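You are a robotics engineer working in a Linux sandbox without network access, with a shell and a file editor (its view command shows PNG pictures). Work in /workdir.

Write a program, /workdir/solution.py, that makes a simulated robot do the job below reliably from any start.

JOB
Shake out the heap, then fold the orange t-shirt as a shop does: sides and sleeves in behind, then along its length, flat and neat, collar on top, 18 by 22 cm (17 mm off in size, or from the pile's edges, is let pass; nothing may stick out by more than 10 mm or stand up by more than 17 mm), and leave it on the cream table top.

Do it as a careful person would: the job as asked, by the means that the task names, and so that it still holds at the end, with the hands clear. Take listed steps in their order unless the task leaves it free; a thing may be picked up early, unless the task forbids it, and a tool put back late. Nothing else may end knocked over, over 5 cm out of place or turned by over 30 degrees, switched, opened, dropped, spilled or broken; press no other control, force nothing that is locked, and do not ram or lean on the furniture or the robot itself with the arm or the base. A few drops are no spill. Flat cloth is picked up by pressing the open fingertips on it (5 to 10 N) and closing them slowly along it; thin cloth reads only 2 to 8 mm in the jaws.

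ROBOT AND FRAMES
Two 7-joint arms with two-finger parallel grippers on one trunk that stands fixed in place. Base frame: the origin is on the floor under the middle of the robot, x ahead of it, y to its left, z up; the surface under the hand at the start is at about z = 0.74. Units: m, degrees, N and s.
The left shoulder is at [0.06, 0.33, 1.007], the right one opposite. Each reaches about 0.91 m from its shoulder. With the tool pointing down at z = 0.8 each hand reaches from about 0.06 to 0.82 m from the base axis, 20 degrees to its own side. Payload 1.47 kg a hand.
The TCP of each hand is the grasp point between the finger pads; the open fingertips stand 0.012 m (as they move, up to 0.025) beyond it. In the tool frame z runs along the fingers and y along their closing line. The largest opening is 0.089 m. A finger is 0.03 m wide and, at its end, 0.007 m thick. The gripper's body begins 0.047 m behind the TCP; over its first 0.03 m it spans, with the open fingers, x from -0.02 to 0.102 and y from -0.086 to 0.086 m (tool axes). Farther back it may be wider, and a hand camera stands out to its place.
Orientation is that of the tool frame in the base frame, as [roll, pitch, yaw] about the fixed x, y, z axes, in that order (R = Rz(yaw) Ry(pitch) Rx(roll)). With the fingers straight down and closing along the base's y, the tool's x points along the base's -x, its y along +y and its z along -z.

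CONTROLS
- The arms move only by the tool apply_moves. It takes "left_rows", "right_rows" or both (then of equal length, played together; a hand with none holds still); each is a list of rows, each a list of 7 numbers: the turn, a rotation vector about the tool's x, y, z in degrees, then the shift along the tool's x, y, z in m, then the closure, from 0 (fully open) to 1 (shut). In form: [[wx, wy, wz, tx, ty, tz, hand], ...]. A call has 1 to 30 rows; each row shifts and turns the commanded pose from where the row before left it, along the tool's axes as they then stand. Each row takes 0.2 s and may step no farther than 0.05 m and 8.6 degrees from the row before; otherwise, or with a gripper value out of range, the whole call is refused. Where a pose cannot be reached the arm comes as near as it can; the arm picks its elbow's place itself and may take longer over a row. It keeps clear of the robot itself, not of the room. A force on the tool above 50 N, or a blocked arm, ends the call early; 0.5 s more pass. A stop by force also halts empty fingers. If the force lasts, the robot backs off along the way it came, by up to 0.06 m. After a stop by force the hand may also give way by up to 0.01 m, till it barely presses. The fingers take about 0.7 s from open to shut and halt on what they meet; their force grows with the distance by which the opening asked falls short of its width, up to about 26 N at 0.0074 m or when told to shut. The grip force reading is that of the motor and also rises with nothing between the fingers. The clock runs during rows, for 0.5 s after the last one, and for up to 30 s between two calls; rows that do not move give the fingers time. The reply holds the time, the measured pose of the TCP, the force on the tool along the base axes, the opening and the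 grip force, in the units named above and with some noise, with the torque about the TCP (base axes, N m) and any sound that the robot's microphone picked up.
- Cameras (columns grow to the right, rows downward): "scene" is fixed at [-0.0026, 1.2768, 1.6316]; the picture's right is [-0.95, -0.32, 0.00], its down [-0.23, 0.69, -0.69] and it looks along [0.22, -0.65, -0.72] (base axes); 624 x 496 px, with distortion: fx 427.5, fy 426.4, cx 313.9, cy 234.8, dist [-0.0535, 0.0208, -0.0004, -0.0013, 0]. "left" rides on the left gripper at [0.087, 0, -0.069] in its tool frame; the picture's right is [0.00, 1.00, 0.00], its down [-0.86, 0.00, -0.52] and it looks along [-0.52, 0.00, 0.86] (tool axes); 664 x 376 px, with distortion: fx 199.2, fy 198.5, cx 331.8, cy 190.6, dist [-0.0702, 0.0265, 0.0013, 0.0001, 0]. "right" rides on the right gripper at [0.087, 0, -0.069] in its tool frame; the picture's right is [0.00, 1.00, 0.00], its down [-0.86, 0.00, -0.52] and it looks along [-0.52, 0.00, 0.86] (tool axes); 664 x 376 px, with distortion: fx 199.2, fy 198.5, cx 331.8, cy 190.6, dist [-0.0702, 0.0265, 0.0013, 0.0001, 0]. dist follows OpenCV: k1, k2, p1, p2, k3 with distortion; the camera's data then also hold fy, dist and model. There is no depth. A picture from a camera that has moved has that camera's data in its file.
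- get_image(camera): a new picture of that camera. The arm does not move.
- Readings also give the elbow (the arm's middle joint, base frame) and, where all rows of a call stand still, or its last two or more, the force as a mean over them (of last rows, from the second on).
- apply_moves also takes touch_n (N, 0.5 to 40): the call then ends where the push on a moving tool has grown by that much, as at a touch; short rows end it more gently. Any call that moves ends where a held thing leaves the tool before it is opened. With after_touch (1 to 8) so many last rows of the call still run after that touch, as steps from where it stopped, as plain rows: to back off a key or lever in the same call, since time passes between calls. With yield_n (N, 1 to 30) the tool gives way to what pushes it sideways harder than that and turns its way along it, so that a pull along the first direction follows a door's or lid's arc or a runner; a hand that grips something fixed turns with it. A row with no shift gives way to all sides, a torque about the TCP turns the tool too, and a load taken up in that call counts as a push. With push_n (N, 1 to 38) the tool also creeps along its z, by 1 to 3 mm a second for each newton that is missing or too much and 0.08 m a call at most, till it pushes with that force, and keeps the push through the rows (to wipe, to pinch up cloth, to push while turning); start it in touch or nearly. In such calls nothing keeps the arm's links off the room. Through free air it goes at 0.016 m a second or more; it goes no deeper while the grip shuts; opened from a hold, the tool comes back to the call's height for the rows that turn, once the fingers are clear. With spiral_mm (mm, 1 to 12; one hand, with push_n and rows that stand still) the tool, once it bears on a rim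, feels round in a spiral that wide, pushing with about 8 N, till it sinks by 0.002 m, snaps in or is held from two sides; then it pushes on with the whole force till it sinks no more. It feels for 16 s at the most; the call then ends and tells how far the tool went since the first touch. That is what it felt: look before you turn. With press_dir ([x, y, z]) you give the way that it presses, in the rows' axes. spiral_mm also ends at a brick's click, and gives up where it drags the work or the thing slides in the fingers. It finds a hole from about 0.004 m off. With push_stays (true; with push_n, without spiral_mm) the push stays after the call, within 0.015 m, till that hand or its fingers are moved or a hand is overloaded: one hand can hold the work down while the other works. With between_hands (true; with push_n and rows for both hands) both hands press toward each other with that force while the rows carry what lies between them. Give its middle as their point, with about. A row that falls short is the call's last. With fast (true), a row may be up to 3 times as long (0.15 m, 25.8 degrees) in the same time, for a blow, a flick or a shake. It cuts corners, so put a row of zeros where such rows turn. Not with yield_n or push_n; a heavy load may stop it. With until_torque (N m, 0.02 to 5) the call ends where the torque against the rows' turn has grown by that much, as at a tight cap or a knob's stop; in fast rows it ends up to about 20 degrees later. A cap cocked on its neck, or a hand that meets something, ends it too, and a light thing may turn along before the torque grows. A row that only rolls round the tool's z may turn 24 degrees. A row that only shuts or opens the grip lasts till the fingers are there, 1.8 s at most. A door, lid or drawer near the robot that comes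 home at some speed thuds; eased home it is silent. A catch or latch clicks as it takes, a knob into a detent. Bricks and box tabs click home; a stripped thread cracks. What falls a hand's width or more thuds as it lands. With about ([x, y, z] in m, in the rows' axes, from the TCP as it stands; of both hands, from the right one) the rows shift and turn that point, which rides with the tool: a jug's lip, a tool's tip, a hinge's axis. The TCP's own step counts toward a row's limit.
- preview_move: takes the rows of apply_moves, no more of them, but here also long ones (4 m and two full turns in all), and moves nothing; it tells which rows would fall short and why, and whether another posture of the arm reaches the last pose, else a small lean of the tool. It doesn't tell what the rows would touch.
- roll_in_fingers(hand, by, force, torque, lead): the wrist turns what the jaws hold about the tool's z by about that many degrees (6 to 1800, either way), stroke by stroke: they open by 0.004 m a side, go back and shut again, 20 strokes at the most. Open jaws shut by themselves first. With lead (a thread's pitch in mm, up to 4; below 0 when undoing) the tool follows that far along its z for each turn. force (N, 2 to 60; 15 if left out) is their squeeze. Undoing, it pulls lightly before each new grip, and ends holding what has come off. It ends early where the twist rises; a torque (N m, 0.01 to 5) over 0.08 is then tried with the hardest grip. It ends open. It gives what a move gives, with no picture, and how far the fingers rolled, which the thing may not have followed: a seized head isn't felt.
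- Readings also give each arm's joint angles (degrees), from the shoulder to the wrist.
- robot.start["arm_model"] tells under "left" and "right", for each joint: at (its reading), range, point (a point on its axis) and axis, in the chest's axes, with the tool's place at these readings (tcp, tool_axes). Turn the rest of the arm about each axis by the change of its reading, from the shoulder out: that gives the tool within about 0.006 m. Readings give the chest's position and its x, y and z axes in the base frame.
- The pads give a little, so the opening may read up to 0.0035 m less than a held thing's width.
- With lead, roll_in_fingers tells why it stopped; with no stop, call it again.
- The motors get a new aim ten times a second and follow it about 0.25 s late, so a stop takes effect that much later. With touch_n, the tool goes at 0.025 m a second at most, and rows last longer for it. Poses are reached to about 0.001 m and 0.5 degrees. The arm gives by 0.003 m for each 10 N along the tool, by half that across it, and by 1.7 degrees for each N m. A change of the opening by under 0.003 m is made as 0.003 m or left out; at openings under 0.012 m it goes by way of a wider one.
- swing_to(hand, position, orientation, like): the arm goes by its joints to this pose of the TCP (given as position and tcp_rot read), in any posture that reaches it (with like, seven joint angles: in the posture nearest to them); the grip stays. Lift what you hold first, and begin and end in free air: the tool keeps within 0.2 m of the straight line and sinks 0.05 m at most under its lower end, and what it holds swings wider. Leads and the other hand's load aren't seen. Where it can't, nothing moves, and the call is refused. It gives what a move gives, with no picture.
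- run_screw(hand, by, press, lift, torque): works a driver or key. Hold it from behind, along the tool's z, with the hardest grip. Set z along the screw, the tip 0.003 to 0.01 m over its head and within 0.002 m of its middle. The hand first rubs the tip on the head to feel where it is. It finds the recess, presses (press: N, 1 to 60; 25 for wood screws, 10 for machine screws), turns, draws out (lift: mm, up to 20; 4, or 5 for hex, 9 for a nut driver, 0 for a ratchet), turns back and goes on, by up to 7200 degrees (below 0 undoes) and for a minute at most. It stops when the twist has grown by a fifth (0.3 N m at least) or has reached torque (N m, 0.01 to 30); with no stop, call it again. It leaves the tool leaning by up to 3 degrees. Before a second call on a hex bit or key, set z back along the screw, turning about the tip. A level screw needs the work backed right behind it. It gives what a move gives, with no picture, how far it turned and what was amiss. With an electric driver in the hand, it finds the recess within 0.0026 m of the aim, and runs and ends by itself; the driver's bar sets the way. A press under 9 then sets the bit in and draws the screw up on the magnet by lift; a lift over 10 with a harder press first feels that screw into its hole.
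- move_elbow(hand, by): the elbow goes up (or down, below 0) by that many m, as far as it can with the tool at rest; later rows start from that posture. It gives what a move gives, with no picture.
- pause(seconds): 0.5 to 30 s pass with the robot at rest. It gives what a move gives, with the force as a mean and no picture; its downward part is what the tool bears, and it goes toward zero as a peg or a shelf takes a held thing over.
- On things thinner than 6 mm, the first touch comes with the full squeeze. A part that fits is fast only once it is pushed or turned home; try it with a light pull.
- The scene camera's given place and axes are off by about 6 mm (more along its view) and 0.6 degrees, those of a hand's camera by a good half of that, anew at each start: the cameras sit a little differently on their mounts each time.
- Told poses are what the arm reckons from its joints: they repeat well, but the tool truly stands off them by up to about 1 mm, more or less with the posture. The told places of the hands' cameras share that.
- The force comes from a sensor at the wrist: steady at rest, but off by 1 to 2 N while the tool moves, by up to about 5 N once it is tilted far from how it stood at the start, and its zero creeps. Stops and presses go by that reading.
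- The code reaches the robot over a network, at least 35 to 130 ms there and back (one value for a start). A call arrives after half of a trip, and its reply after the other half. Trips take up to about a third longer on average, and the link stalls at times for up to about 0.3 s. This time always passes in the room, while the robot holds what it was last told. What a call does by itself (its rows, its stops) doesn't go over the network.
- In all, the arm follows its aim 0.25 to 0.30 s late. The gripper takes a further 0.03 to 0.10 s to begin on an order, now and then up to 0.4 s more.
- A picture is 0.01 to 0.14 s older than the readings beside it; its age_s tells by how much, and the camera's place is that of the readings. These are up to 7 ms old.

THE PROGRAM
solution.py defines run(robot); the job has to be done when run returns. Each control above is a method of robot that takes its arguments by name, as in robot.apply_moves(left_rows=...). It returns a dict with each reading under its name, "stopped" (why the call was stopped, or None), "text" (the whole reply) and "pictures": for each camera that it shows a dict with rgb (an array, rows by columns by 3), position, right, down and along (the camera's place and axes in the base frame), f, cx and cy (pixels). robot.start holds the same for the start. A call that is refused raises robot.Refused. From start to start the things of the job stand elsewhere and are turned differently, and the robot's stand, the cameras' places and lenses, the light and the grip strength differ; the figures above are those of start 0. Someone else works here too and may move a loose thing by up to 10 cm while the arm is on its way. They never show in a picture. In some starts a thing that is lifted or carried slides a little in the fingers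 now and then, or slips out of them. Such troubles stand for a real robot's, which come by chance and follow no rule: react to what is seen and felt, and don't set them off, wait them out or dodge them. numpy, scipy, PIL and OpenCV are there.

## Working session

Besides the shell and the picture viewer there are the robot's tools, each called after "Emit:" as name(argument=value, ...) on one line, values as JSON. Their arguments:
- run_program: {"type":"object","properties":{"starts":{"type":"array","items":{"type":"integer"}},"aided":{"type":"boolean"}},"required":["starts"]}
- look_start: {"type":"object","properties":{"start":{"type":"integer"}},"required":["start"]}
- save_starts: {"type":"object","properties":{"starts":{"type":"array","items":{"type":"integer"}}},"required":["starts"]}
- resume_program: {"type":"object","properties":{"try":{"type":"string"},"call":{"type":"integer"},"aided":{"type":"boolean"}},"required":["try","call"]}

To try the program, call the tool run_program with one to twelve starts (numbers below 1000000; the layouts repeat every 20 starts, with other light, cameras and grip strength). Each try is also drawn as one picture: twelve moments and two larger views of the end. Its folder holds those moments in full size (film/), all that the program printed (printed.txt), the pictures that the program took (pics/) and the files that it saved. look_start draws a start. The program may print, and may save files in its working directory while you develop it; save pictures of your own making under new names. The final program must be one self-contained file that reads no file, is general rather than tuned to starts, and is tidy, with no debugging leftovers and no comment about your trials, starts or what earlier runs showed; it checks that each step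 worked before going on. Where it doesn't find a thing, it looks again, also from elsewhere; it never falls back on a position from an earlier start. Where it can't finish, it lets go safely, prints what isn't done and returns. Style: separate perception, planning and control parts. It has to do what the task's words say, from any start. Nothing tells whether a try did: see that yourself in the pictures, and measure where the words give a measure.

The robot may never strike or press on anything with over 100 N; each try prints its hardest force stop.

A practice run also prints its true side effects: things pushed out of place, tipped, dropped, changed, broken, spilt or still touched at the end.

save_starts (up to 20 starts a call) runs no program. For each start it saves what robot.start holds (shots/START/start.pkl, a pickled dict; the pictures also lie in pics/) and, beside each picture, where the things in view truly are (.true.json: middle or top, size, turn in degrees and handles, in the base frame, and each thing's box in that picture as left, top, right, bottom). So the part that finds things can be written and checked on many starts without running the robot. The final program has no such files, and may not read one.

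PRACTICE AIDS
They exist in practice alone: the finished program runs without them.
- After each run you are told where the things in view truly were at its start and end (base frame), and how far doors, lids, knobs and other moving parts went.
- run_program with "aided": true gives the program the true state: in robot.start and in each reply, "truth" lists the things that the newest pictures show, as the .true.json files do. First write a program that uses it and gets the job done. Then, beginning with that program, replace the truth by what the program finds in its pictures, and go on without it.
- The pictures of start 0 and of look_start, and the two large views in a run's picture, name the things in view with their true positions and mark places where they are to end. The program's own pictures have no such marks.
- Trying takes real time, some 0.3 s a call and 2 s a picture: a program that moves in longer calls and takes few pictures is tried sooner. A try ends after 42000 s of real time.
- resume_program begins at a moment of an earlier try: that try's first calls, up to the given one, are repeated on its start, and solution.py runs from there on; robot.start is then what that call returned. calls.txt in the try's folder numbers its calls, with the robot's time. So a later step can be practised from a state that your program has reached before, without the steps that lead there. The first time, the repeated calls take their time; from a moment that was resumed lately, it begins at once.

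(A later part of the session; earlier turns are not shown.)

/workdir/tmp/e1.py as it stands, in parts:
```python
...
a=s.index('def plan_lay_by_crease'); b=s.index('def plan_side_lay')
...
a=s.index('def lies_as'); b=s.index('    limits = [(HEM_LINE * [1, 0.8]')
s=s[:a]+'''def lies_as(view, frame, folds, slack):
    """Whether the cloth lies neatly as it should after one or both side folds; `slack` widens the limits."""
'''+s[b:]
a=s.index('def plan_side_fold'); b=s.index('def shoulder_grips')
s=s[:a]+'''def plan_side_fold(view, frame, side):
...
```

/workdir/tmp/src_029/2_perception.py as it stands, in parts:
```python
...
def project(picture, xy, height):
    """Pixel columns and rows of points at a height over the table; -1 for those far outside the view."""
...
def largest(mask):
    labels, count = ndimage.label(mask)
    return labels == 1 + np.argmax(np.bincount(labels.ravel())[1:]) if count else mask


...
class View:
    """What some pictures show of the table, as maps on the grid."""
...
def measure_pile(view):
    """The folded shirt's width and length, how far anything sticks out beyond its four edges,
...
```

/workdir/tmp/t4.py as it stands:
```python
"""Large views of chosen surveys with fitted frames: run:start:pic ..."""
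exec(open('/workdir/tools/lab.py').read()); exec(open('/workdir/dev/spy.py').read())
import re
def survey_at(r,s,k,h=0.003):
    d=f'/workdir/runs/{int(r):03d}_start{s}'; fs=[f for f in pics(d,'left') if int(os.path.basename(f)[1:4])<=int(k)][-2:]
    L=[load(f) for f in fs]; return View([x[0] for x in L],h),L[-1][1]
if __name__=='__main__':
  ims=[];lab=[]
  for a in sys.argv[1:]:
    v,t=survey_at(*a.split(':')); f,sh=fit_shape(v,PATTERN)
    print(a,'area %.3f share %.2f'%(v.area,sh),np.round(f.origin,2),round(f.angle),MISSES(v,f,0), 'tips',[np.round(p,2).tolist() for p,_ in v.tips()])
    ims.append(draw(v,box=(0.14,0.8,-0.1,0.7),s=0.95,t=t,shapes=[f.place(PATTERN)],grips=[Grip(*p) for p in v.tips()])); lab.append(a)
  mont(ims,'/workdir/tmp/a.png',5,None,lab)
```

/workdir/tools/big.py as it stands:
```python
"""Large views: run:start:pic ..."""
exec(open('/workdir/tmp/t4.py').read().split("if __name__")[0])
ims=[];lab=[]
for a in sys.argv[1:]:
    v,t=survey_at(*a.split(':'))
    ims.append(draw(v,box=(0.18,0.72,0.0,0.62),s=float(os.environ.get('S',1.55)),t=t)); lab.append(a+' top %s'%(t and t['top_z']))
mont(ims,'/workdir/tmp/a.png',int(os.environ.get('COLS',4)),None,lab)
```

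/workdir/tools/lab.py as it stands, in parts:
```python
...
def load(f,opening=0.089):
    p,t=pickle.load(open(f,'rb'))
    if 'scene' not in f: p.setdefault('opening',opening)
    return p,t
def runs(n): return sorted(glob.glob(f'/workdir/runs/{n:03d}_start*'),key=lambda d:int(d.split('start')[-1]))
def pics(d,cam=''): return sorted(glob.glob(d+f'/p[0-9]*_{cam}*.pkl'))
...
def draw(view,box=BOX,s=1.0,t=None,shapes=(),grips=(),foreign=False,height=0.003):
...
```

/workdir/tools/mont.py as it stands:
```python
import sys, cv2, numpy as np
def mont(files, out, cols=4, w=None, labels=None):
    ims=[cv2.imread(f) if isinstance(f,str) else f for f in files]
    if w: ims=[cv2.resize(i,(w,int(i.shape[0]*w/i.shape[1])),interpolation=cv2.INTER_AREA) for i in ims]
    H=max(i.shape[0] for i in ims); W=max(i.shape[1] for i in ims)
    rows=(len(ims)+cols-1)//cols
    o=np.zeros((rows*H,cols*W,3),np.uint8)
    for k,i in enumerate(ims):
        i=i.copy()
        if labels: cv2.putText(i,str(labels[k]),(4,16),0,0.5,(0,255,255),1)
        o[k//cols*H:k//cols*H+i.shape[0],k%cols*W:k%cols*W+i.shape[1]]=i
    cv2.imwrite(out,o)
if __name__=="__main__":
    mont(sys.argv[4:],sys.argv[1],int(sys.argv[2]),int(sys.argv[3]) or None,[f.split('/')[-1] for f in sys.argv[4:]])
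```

```bash
cd /workdir; cat > tools/stereo.py <<'EOF'
"""Height maps from the last two left pictures: stereo.py run starts"""
exec(open('/workdir/tools/lab.py').read())
def heights(pair, centre):
    g = centre + 0.001*np.moveaxis(np.mgrid[-140:140, -150:150], 0, -1)
    hs = np.arange(-0.004, 0.07, 0.001); cost=[]
    def hp(p):
        im=np.log(np.asarray(p['rgb'],np.float32).sum(2)+20); return im
    ims=[hp(p) for p in pair]
    for h in hs:
        w=[cv2.remap(im,*project(p,g,h),cv2.INTER_CUBIC) for im,p in zip(ims,pair)]
        w=[cv2.GaussianBlur(a,(0,0),0.8)-cv2.GaussianBlur(a,(0,0),4) for a in w]
        B=lambda a:cv2.GaussianBlur(a,(0,0),6)
        cost.append(B(w[0]*w[1])/np.sqrt(B(w[0]**2)*B(w[1]**2)+1e-12))
    cost=np.array(cost); best=cost.argmax(0)
    rgb=cv2.remap(np.asarray(pair[0]['rgb']),*project(pair[0],g,0.028),cv2.INTER_CUBIC)
    return hs[best],cost.max(0),rgb
if __name__=='__main__':
  ims=[];lab=[]
  for d in runs(int(sys.argv[1])):
    no=d.split('start')[-1]
    if no not in sys.argv[2:]: continue
    L=[load(f) for f in pics(d,'left')[-2:]]; t=L[-1][1]
    H,C,rgb=heights([x[0] for x in L],np.array(t['centre'][:2]))
    r=rgb.astype(float); m=ndimage.binary_erosion(ndimage.binary_fill_holes(largest(r[...,0]-r[...,1]>0.17*(r[...,0]+r[...,1]))),iterations=6)&(C>0.5)
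    print(no,t['top_z'],'pcts',np.round(np.percentile(H[m],[5,25,50,75,95,99]),3),'cover',round(m.sum()/1e6,4))
    col=cv2.applyColorMap(np.clip(H/0.05*255,0,255).astype(np.uint8),cv2.COLORMAP_JET); col[C<0.5]=0
    ims+= [rgb[...,::-1].copy(),col]; lab+=[f'{no} {t["top_z"]}','']
  mont(ims,'/workdir/tmp/a.png',6,None,lab)
EOF
time python3 tools/stereo.py 29 0 5 12
```

```text
0 0.789 pcts [0.021 0.025 0.032 0.039 0.047 0.068] cover 0.0253
5 0.781 pcts [0.022 0.025 0.028 0.033 0.04  0.042] cover 0.0269
12 0.782 pcts [0.013 0.018 0.024 0.03  0.039 0.041] cover 0.0241
real	0m5.719s
user	0m4.668s
sys	0m0.256s
```

View /workdir/tmp/a.png

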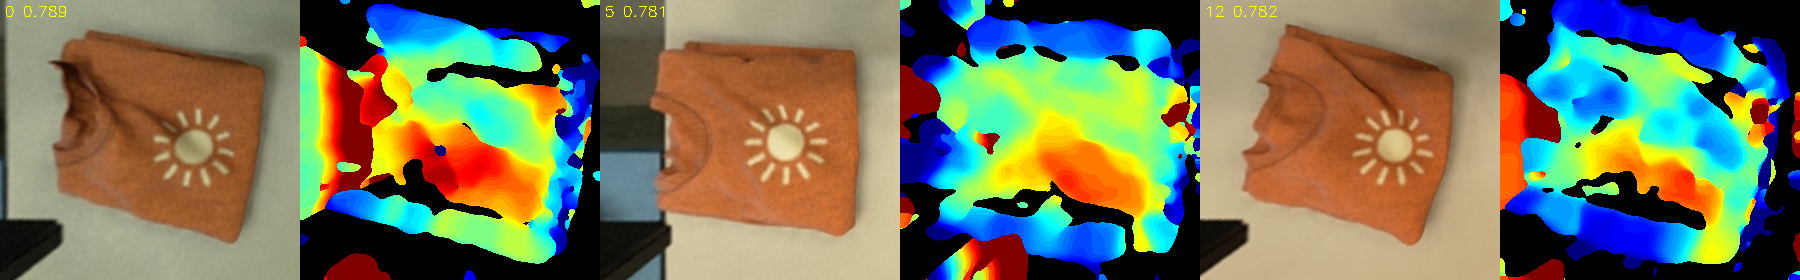

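```bash
cd /workdir; cat > tmp/t8.py <<'EOF'
exec(open('/workdir/tools/lab.py').read())
NOTE=lambda *a:None
import re
ims=[];lab=[]
for r,s in [a.split(':') for a in sys.argv[1:]]:
    d=f'/workdir/runs/{int(r):03d}_start{s}'; fs=pics(d,'left'); fs=fs[-4:-2] if int(r)>=29 else fs[-2:]
    L=[load(f) for f in fs]; t=L[-1][1]; c=np.array(t['corners'])[:,:2]
    print(r,s,t['top_z'],'true sides',np.round(np.linalg.norm(c-np.roll(c,1,0),axis=1),3),'rect',np.round(cv2.minAreaRect(c.astype(np.float32))[1],3),[np.round(x[0]['position'],2).tolist() for x in L])
    for h in (0.005,0.01,0.02,0.03):
        print('   ',h,np.round(measure_pile(View([x[0] for x in L],h)),3),[np.round(measure_pile(View([x[0]],h))[:2],3).tolist() for x in L])
    m=np.array(t['centre'][:2])
    for x in L:
        class V: pictures=[x[0]]
        box=(m[0]-0.14,m[0]+0.14,m[1]-0.15,m[1]+0.15)
        ims.append(draw(V,box=box,s=2.2,t=t,height=0.015,shapes=[c])); lab.append(f'{r}:{s}')
mont(ims,'/workdir/tmp/a.png',6,None,lab)
EOF
python3 tmp/t8.py 29:0 29:5 29:12 28:11 23:2
```

```text
29 0 0.789 true sides [0.187 0.177 0.193 0.18 ] rect [0.2  0.18] [[0.35, -0.03, 1.06], [0.35, 0.07, 1.06]]
    0.005 [0.192 0.227 0.015 0.013] [[0.192, 0.225], [0.193, 0.224]]
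    0.01 [0.189 0.224 0.015 0.01 ] [[0.189, 0.221], [0.19, 0.221]]
    0.02 [0.184 0.217 0.015 0.005] [[0.183, 0.214], [0.183, 0.213]]
    0.03 [0.178 0.211 0.016 0.001] [[0.177, 0.207], [0.179, 0.207]]
29 5 0.781 true sides [0.195 0.175 0.2   0.185] rect [0.2   0.185] [[0.37, 0.02, 1.06], [0.37, 0.12, 1.06]]
    0.005 [ 0.197  0.225  0.006 -0.001] [[0.198, 0.223], [0.198, 0.225]]
    0.01 [ 0.194  0.222  0.006 -0.004] [[0.195, 0.221], [0.195, 0.221]]
    0.02 [ 0.188  0.214  0.005 -0.009] [[0.188, 0.213], [0.189, 0.213]]
    0.03 [ 0.181  0.208  0.005 -0.011] [[0.182, 0.203], [0.182, 0.207]]
29 12 0.782 true sides [0.192 0.186 0.195 0.168] rect [0.195 0.186] [[0.35, -0.03, 1.06], [0.35, 0.07, 1.06]]
    0.005 [0.191 0.216 0.004 0.007] [[0.191, 0.217], [0.191, 0.217]]
    0.01 [0.188 0.212 0.004 0.005] [[0.189, 0.213], [0.188, 0.212]]
    0.02 [0.182 0.206 0.004 0.001] [[0.182, 0.207], [0.182, 0.206]]
    0.03 [ 0.176  0.198  0.003 -0.006] [[0.177, 0.198], [0.176, 0.199]]
28 11 0.783 true sides [0.198 0.176 0.193 0.182] rect [0.198 0.182] [[0.35, -0.03, 1.06], [0.35, 0.07, 1.06]]
    0.005 [0.189 0.218 0.006 0.012] [[0.189, 0.218], [0.19, 0.221]]
    0.01 [0.186 0.215 0.006 0.009] [[0.187, 0.214], [0.187, 0.218]]
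    0.02 [0.18  0.208 0.004 0.005] [[0.18, 0.206], [0.181, 0.21]]
    0.03 [ 0.174  0.201  0.006 -0.   ] [[0.174, 0.201], [0.175, 0.202]]
23 2 0.778 true sides [0.194 0.176 0.207 0.175] rect [0.207 0.176] [[0.36, 0.02, 1.04], [0.36, 0.12, 1.04]]
    0.005 [0.19  0.216 0.003 0.003] [[0.191, 0.216], [0.192, 0.217]]
    0.01 [0.187 0.213 0.003 0.001] [[0.187, 0.213], [0.188, 0.212]]
    0.02 [ 0.181  0.206  0.003 -0.004] [[0.18, 0.205], [0.181, 0.205]]
    0.03 [ 0.174  0.2    0.004 -0.008] [[0.174, 0.197], [0.174, 0.198]]
```

View /workdir/tmp/a.png

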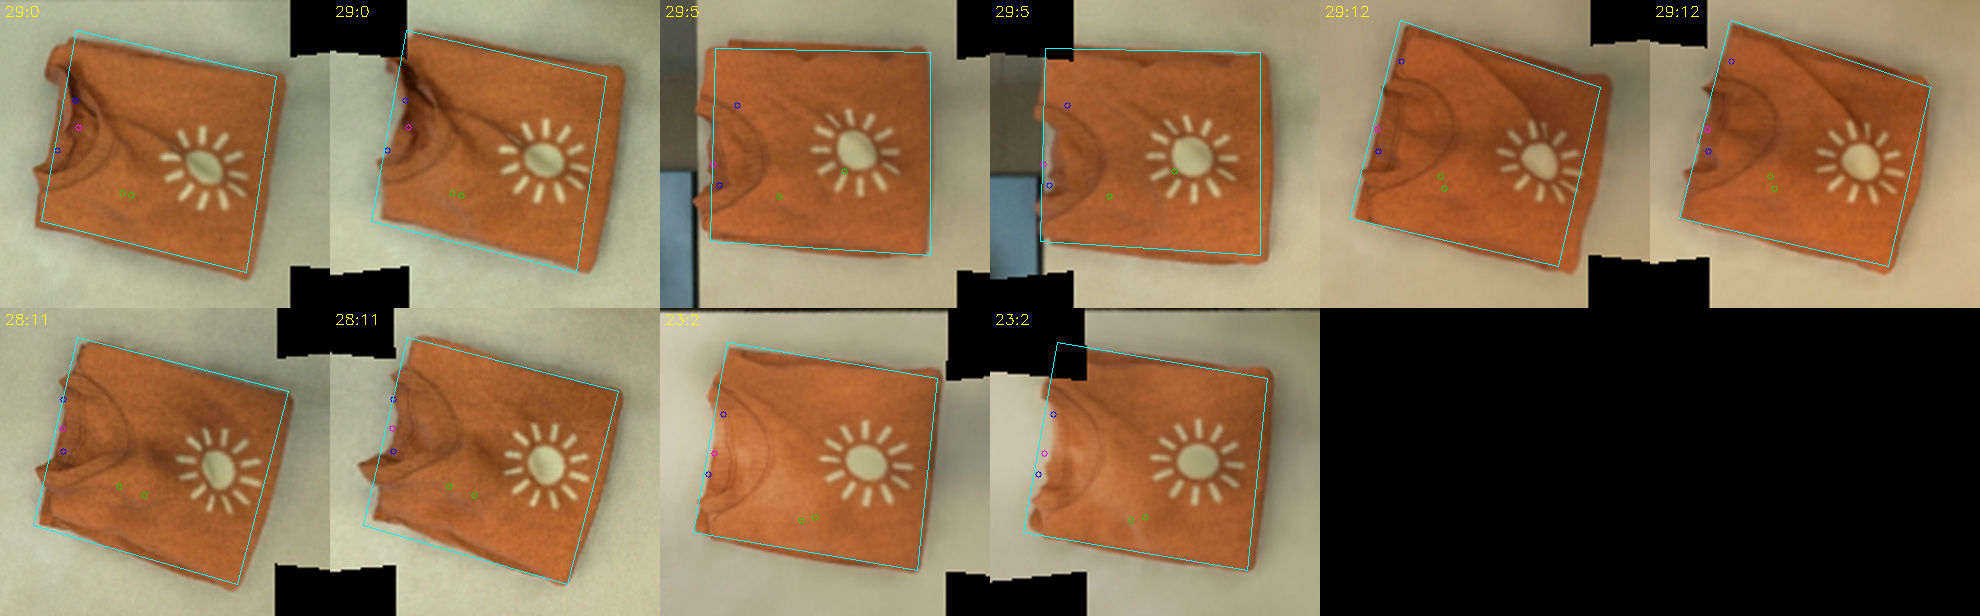

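```bash
cd /workdir; COLS=6 S=1.02 python3 tools/big.py 29:0:80 29:2:58 29:4:81 29:5:57 29:6:78 29:7:80 29:9:53 29:12:53 29:13:81 29:16:51 29:17:60 29:18:149 29:4:61 29:17:40 29:17:76 29:18:61 29:18:133 29:18:167 29:4:118 29:17:100 29:6:62 29:9:37 29:12:37 29:16:35
```

```text
(no output)
```

View /workdir/tmp/a.png

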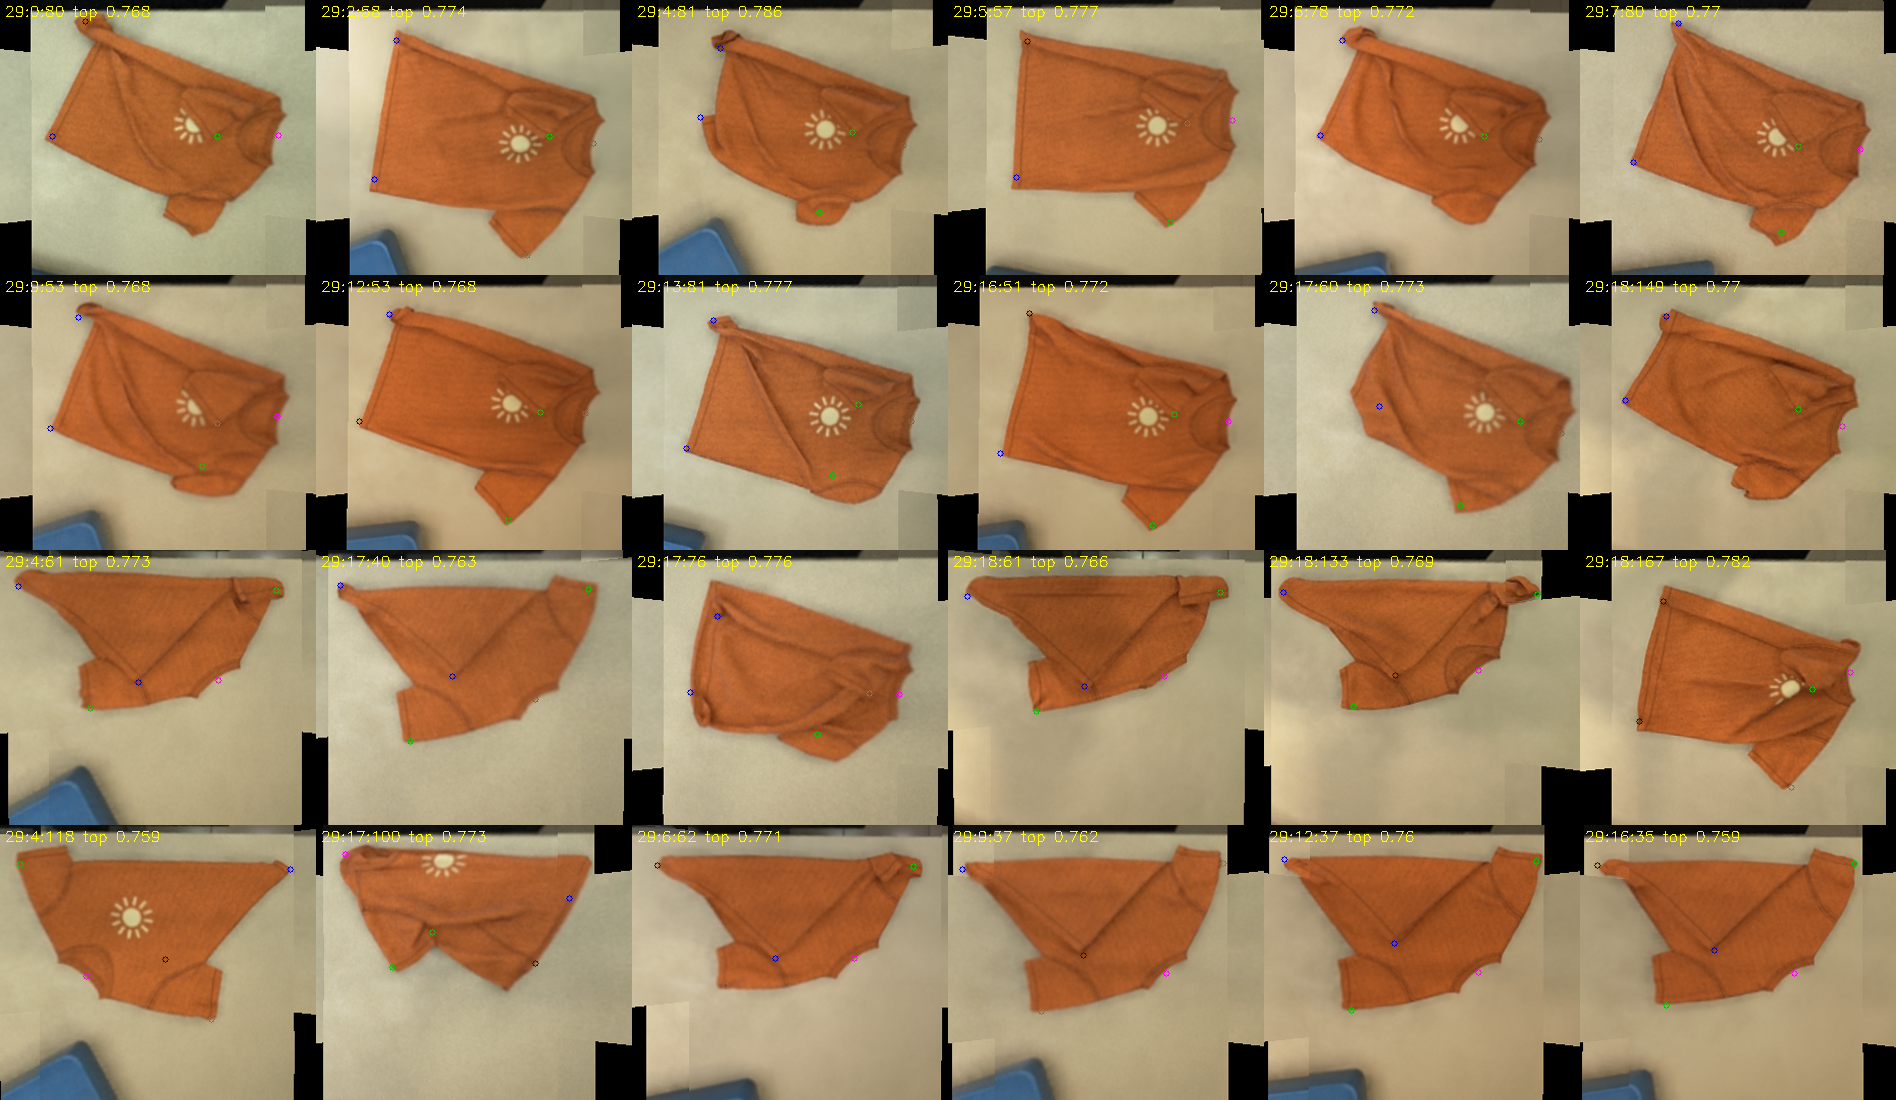

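```bash
cd /workdir; wc -l src/*.py dev/*.py; cat src/1_geometry.py
```

```text
   135 src/1_geometry.py
   219 src/2_perception.py
   351 src/3_planning.py
   387 src/4_control.py
   133 src/5_job.py
   133 dev/act.py
   115 dev/act_v1.py
   187 dev/base.py
   189 dev/base_v1.py
    30 dev/exp10.py
    58 dev/exp2.py
    35 dev/exp3.py
    97 dev/exp4.py
    26 dev/exp5.py
    29 dev/exp6.py
    39 dev/exp7.py
    36 dev/exp8.py
    15 dev/exp9.py
    68 dev/fit.py
    91 dev/lib0.py
    13 dev/main.py
    30 dev/replay.py
    75 dev/see.py
    75 dev/see_v1.py
    52 dev/spy.py
  2618 total
"""Shakes out a heaped t-shirt, lays it flat on its face and folds it as a shop does.

The parts, in order: geometry, perception, planning, control, and the job that joins them.
Lengths are in metres, angles in degrees, heights above the table top.
"""
from contextlib import suppress
from dataclasses import dataclass, replace

import cv2
import numpy as np
from scipy import ndimage, optimize
from scipy.spatial.transform import Rotation

# ---------------------------------------------------------------------------------------------
# Geometry
# ---------------------------------------------------------------------------------------------

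HANDS = ("left", "right")
BASE = {"left": np.array([0.06, 0.33, 1.007]), "right": np.array([0.06, -0.33, 1.007])}
TABLE_Z = 0.74
OPEN = 0.089
FINGERTIP = 0.0243

# Points on the flat shirt's outline, as (along from the hem, across from the middle line).
HEM, ARMPIT, CUFF, SLEEVE, SHOULDER, NECK, NAPE = HALF = np.array(
    [(0.0, 0.160), (0.262, 0.160), (0.246, 0.205), (0.328, 0.249), (0.394, 0.136), (0.433, 0.053), (0.421, 0.028)])
PRINT = np.array([0.283, 0.0])
PILE_LENGTH, PILE_WIDTH = 0.22, 0.18
FOLDED_HALF = np.array([(0.0, PILE_WIDTH / 2), (0.415, PILE_WIDTH / 2), NECK, NAPE])

# The outline after no, one, two and three folds.
SHAPES = [np.vstack([far * [1, -1], near[::-1]]) for far, near in
          ((HALF, HALF), (HALF, FOLDED_HALF), (FOLDED_HALF, FOLDED_HALF))]
SHAPES.append(np.array([(0, -1), (1, -1), (1, 1), (0, 1)]) * [PILE_LENGTH, PILE_WIDTH / 2])
PATTERN = SHAPES[0]


class Mishap(Exception):
    """A step did not go as planned."""


def unit(degrees):
    return np.array([np.cos(np.radians(degrees)), np.sin(np.radians(degrees))])


def heading(v):
    return float(np.degrees(np.arctan2(v[1], v[0])))


def length(v):
    return float(np.linalg.norm(v))


def direction(v):
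    return np.asarray(v, float) / max(length(v), 1e-9)


def nearest_turn(angle, to, period=360):
    """The angle, changed by whole periods so that it comes nearest to another."""
    return to + (angle - to + period / 2) % period - period / 2


def resampled(points, spacing, closed=True):
    points = np.vstack([points, points[:1]]) if closed else np.asarray(points)
    run = np.r_[0, np.cumsum(np.linalg.norm(np.diff(points, axis=0), axis=1))]
    marks = np.linspace(0, run[-1], max(int(run[-1] / spacing), 8), endpoint=not closed)
    return np.column_stack([np.interp(marks, run, points[:, k]) for k in (0, 1)])


@dataclass(frozen=True)
class Frame:
    """Where the shirt lies: the middle of its hem, and the heading from there to the collar."""
    origin: np.ndarray
    angle: float

    @property
    def axes(self):
        return np.array([unit(self.angle), unit(self.angle + 90)])

    def place(self, points):
        return self.origin + np.asarray(points) @ self.axes

    def local(self, points):
        return (np.asarray(points) - self.origin) @ self.axes.T


@dataclass(frozen=True)
class Pose:
    """A hand's aim: the place and height of its shut fingertips, the heading of its camera's side, the way
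    in which the fingers point off the vertical (a level vector as long as the angle), and its opening."""
    xy: np.ndarray
    z: float
    facing: float
    lean: np.ndarray
    width: float

    @property
    def rotation(self):
        tilt = Rotation.from_rotvec([self.lean[1], -self.lean[0], 0], degrees=True)
        return tilt * Rotation.from_euler("xz", [180, self.facing], degrees=True)

    @property
    def position(self):
        return np.array([*self.xy, TABLE_Z + self.z]) - self.rotation.apply([0, 0, FINGERTIP])

    def toward(self, other, t):
        return Pose(*(np.add(np.multiply(a, 1 - t), np.multiply(b, t))
                      for a, b in zip(vars(self).values(), vars(other).values())))


def fingertip_rise(width):
    """How much higher the fingertips stand at this opening than when shut."""
    return FINGERTIP + 0.030 - np.sqrt(0.055 ** 2 - (width / 2 - 0.009) ** 2)


def bearing(hand, xy):
    return heading(np.asarray(xy) - BASE[hand][:2])


def radius(hand, xy):
    return length(np.asarray(xy) - BASE[hand][:2])


def in_reach(hand, pose):
    along = pose.rotation.apply([0, 0, 1])
    wrist = pose.position - 0.247 * along - BASE[hand]
    return np.hypot(wrist @ along, length(np.cross(wrist, along)) - 0.076) < 0.628


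def leaned_to_reach(hand, pose):
    outward = unit(bearing(hand, pose.xy))
    leaned = (replace(pose, lean=pose.lean + extra * outward) for extra in range(0, 90, 3))
    return next((trial for trial in leaned if in_reach(hand, trial)), pose)
```

```bash
cd /workdir; cat src/2_*.py
```

```text
# ---------------------------------------------------------------------------------------------
# Perception
# ---------------------------------------------------------------------------------------------

CELL = 0.002
CORNER = np.array([0.14, -0.3])
CELLS = (420, 720)
GRID = CORNER + CELL * np.moveaxis(np.indices(CELLS), 0, -1)


def sample(field, xy):
    return ndimage.map_coordinates(field, np.moveaxis((np.asarray(xy) - CORNER) / CELL, -1, 0),
                                   order=1, mode="nearest")


def project(picture, xy, height):
    """Pixel columns and rows of points at a height over the table; -1 for those far outside the view."""
    axes = np.array([picture[k] for k in ("right", "down", "along")], np.float32)
    points = np.dstack([xy, np.full(xy.shape[:2], TABLE_Z + height)]) - picture["position"]
    x, y, depth = np.moveaxis(points.astype(np.float32) @ axes.T, -1, 0)
    x, y = (np.clip(c / np.maximum(depth, 1e-3), -3, 3) for c in (x, y))
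    k1, k2, p1, p2, k3 = picture.get("dist", np.zeros(5))
    r2 = x * x + y * y
    radial = 1 + r2 * (k1 + r2 * (k2 + r2 * k3))
    u = picture["cx"] + picture["f"] * (x * radial + 2 * p1 * x * y + p2 * (r2 + 2 * x * x))
    v = picture["cy"] + picture.get("fy", picture["f"]) * (y * radial + p1 * (r2 + 2 * y * y) + 2 * p2 * x * y)
    ahead = (depth > 0.02) & (r2 < 6)
    return np.where(ahead, u, -1).astype(np.float32), np.where(ahead, v, -1).astype(np.float32)


def from_above(picture, height):
    """The picture laid onto the grid, and which cells its camera sees past the fingers."""
    rgb = np.asarray(picture["rgb"], np.float32)
    u, v = project(picture, GRID, height)
    seen = (u > 1) & (v > 1) & (u < rgb.shape[1] - 2) & (v < rgb.shape[0] - 2)
    if "opening" in picture:
        side, low = np.abs(u - picture["cx"]) / picture["f"], (v - picture["cy"]) / picture["f"]
        between, beside = 4.2 * picture["opening"] - 0.09, 5.3 * picture["opening"] + 0.25
        seen &= (low < 0.08) | ((side < between) & (low < 0.55)) | ((side > beside) & (low < 0.36))
    return cv2.remap(rgb, u, v, cv2.INTER_LINEAR), seen


def largest(mask):
    labels, count = ndimage.label(mask)
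    return labels == 1 + np.argmax(np.bincount(labels.ravel())[1:]) if count else mask


def signed_distance(mask):
    """Distance from the mask's outline, below zero inside."""
    if not mask.any():
        return np.ones(CELLS)
    return CELL * np.where(mask, 0.5 - ndimage.distance_transform_edt(mask),
                           ndimage.distance_transform_edt(~mask) - 0.5)


class View:
    """What some pictures show of the table, as maps on the grid."""

    def __init__(self, pictures, height=0.003):
        shares, votes = np.zeros((3, *CELLS)), np.zeros(CELLS)
        for picture in pictures:
            rgb, seen = from_above(picture, height)
            red, green, blue = np.moveaxis(rgb, -1, 0)
            light = np.percentile(red[seen], 75) if seen.any() else 1.0
            orange = (red - green > 0.17 * (red + green + 10)) & (red > 0.3 * light)
            weight = np.minimum(ndimage.distance_transform_edt(seen), 10)
            for share, kind in zip(shares, (orange, red < 0.45 * light, blue > 1.25 * red + 10)):
                share += weight * ndimage.gaussian_filter(1.0 * kind, 1.5)
            votes += weight
        self.orange, dark, blue = (ndimage.binary_opening(share > votes / 2) for share in shares)
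        self.pictures, self.seen, self.confirmed = pictures, votes > 0, False
        self.cloth = ndimage.binary_fill_holes(largest(self.orange))
        self.area = self.cloth.sum() * CELL ** 2
        self.distance = signed_distance(self.cloth)
        self.to_tub = signed_distance(blue)
        self.to_border = signed_distance((dark | blue) & (self.distance > 0.006))

    @property
    def found(self):
        return self.area > 0.008

    @property
    def whole(self):
        return self.found and self.seen[ndimage.binary_dilation(self.cloth, iterations=2)].all()

    @property
    def centre(self):
        return GRID[self.cloth].mean(0)

    @property
    def outline(self):
        contours = cv2.findContours(self.cloth.astype(np.uint8), cv2.RETR_EXTERNAL, cv2.CHAIN_APPROX_NONE)[0]
        return CORNER + CELL * max(contours, key=len)[:, 0, ::-1]

    @property
    def shows_print(self):
        """Whether the pale print on the shirt's front is in sight."""
        return (self.cloth & ~self.orange).sum() * CELL ** 2 > 0.0003

    def tips(self, reach=0.05):
        """Points where the outline sticks out, the most slender first, each with the way into the cloth."""
        rim, cells = self.outline, GRID[self.cloth][::3]
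        near = np.linalg.norm(rim[:, None] - cells, axis=2) < reach
        cover = ndimage.gaussian_filter1d(near.sum(1) * 3 * CELL ** 2 / (np.pi * reach ** 2), 2, mode="wrap")
        peaks = np.flatnonzero((cover == ndimage.minimum_filter1d(cover, 25, mode="wrap")) & (cover < 0.47))
        return [(rim[k], direction(cells[near[k]].mean(0) - rim[k])) for k in peaks[np.argsort(cover[peaks])]]

    def corner(self, near, outward, reach=0.04):
        """The point of the cloth around a place that lies farthest in a direction."""
        rim = self.outline
        gaps = np.linalg.norm(rim - near, axis=1)
        rim = rim[gaps <= max(reach, gaps.min())]
        return rim[np.argmax(rim @ outward)]

    def edge(self, near, outward, reach=0.04):
        """Where a line through a place leaves the cloth."""
        line = near + np.outer(np.arange(-reach, reach, 0.0005), outward)
        inside = np.flatnonzero(sample(self.distance, line) < 0)
        return line[inside[-1]] if len(inside) else np.asarray(near)

    def miss(self, frame, points):
        """How far a line through these points of the shirt keeps from the cloth's outline, at the worst."""
        return float(np.abs(sample(self.distance, frame.place(resampled(points, 0.005, closed=False)))).max())

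    def excess(self, frame, shape):
        """How far the cloth's outline keeps from a shape's, at the worst."""
        model = frame.place(resampled(shape, 0.003))
        return float(np.linalg.norm(self.outline[::2, None] - model, axis=2).min(1).max())

    def agrees_with(self, other, around, reach=0.04):
        """Whether both views show the cloth alike around a place."""
        disc = (np.linalg.norm(GRID - around, axis=2) < reach) & self.seen & other.seen
        return (self.orange != other.orange)[disc].sum() * CELL ** 2 < 0.2 * np.pi * reach ** 2


def refit(view, points, frame):
    """The frame near a given one that puts these points of the shirt on the cloth's outline."""
    fit = optimize.least_squares(lambda p: sample(view.distance, Frame(p[:2], np.degrees(p[2])).place(points)),
                                 [*frame.origin, np.radians(frame.angle)], loss="arctan", f_scale=0.008, max_nfev=30).x
    return Frame(fit[:2], float(np.degrees(fit[2])))


def fit_shape(view, shape, near_angle=None):
    """The frame in which the most of a shape's outline runs along the cloth's, and the share that does."""
    points = resampled(shape, 0.01)
    model, rim = points @ [1, 1j], resampled(view.outline, 0.01) @ [1, 1j]

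    def chord(z, span):
        return np.exp(1j * np.angle(np.roll(z, -span) - np.roll(z, span)))

    def misses(turn, shift, offset=0):
        z = np.multiply.outer(turn, model + offset) + np.asarray(shift)[..., None]
        return sample(view.distance, np.stack([z.real, z.imag], -1))

    def share(turn, shift, slack):
        miss = misses(turn, shift)
        cloth_inside = np.clip((miss - misses(turn, shift, 0.008j * chord(model, 1))) / 0.008, 0, 1)
        return (cloth_inside * np.exp(-(miss / slack) ** 2) - 0.5 * np.clip(-miss / 0.03 - 0.3, 0, 1)).mean(-1)

    turns = chord(rim, 4)[:, None] / chord(model, 4)[::3]
    turns, shifts = turns.ravel(), (rim[:, None] - turns * model[::3]).ravel()
    shares = share(turns, shifts, 0.012)
    if near_angle is not None:
        shares[np.cos(np.angle(turns) - np.radians(near_angle)) < 0.8] = -1
    frames = [refit(view, points, Frame(np.array([shifts[k].real, shifts[k].imag]), np.angle(turns[k], deg=True)))
              for k in np.argsort(-shares)[:20]]
    shares = [share(unit(f.angle) @ [1, 1j], f.origin @ [1, 1j], 0.008) for f in frames]
    return frames[int(np.argmax(shares))], float(max(shares))


def fit_part(view, line, frame):
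    """The frame near a given one that fits one part of the outline best, and by how much that part misses."""
    points = resampled(line, 0.008, closed=False)
    middle = points.mean(0)

    def moved(along, across, turn):
        turned = Frame(frame.place(middle + [along, across]), frame.angle + turn)
        return Frame(turned.place(-middle), turned.angle)

    def mean_miss(trial):
        return np.abs(sample(view.distance, trial.place(points))).mean()

    trials = sorted((moved(*step) for step in np.mgrid[-0.06:0.061:0.015, -0.03:0.031:0.015, -12:13:6].reshape(3, -1).T),
                    key=mean_miss)
    best = min((refit(view, points, trial) for trial in (frame, *trials[:4])), key=mean_miss)
    return best, view.miss(best, line)


def wrinkling(view, frame):
    """The contrast of the shading beside the first flap, which is low where the shirt lies smooth."""
    along, across = np.moveaxis(frame.local(GRID), -1, 0)
    body = (along > 0.03) & (along < 0.37) & (across > -0.135) & (across < np.where(along < 0.19, -0.005, -0.095))
    body, contrasts = body & (view.distance < -0.006), []
    for picture in view.pictures:
        rgb, seen = from_above(picture, 0.003)
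        cloth = 1.0 * (seen & view.orange & (view.distance < -0.004))
        fine, coarse = (ndimage.gaussian_filter(cloth * np.log(rgb[..., 0] + 10), blur)
                        / np.maximum(ndimage.gaussian_filter(cloth, blur), 1e-3) for blur in (2.5, 7))
        contrasts.append(np.percentile(np.abs(fine - coarse)[body], 97))
    return float(np.mean(contrasts))


def measure_pile(view):
    """The folded shirt's width and length, how far anything sticks out beyond its four edges,
    and, by the place of the print, how far the collar lies short of its edge."""
    rim = view.outline
    centre, _, angle = cv2.minAreaRect(rim.astype(np.float32))
    frame = Frame(np.array(centre), angle)
    reaches = []
    for outward in (*frame.axes, *-frame.axes):
        places = frame.origin + np.outer(np.linspace(-0.07, 0.07, 15), [-outward[1], outward[0]])
        edge = [(view.edge(place, outward, 0.25) - place) @ outward for place in places]
        reaches.append((((rim - frame.origin) @ outward).max(), np.percentile(edge, 70)))
    farthest, usual = np.transpose(reaches)
    middle = frame.local(GRID[view.cloth & ~view.orange].mean(0))
    short = (farthest - np.r_[middle, -middle]).max() - (NECK[0] - PRINT[0])
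    return *sorted(farthest[:2] + farthest[2:]), (farthest - usual).max(), short
```

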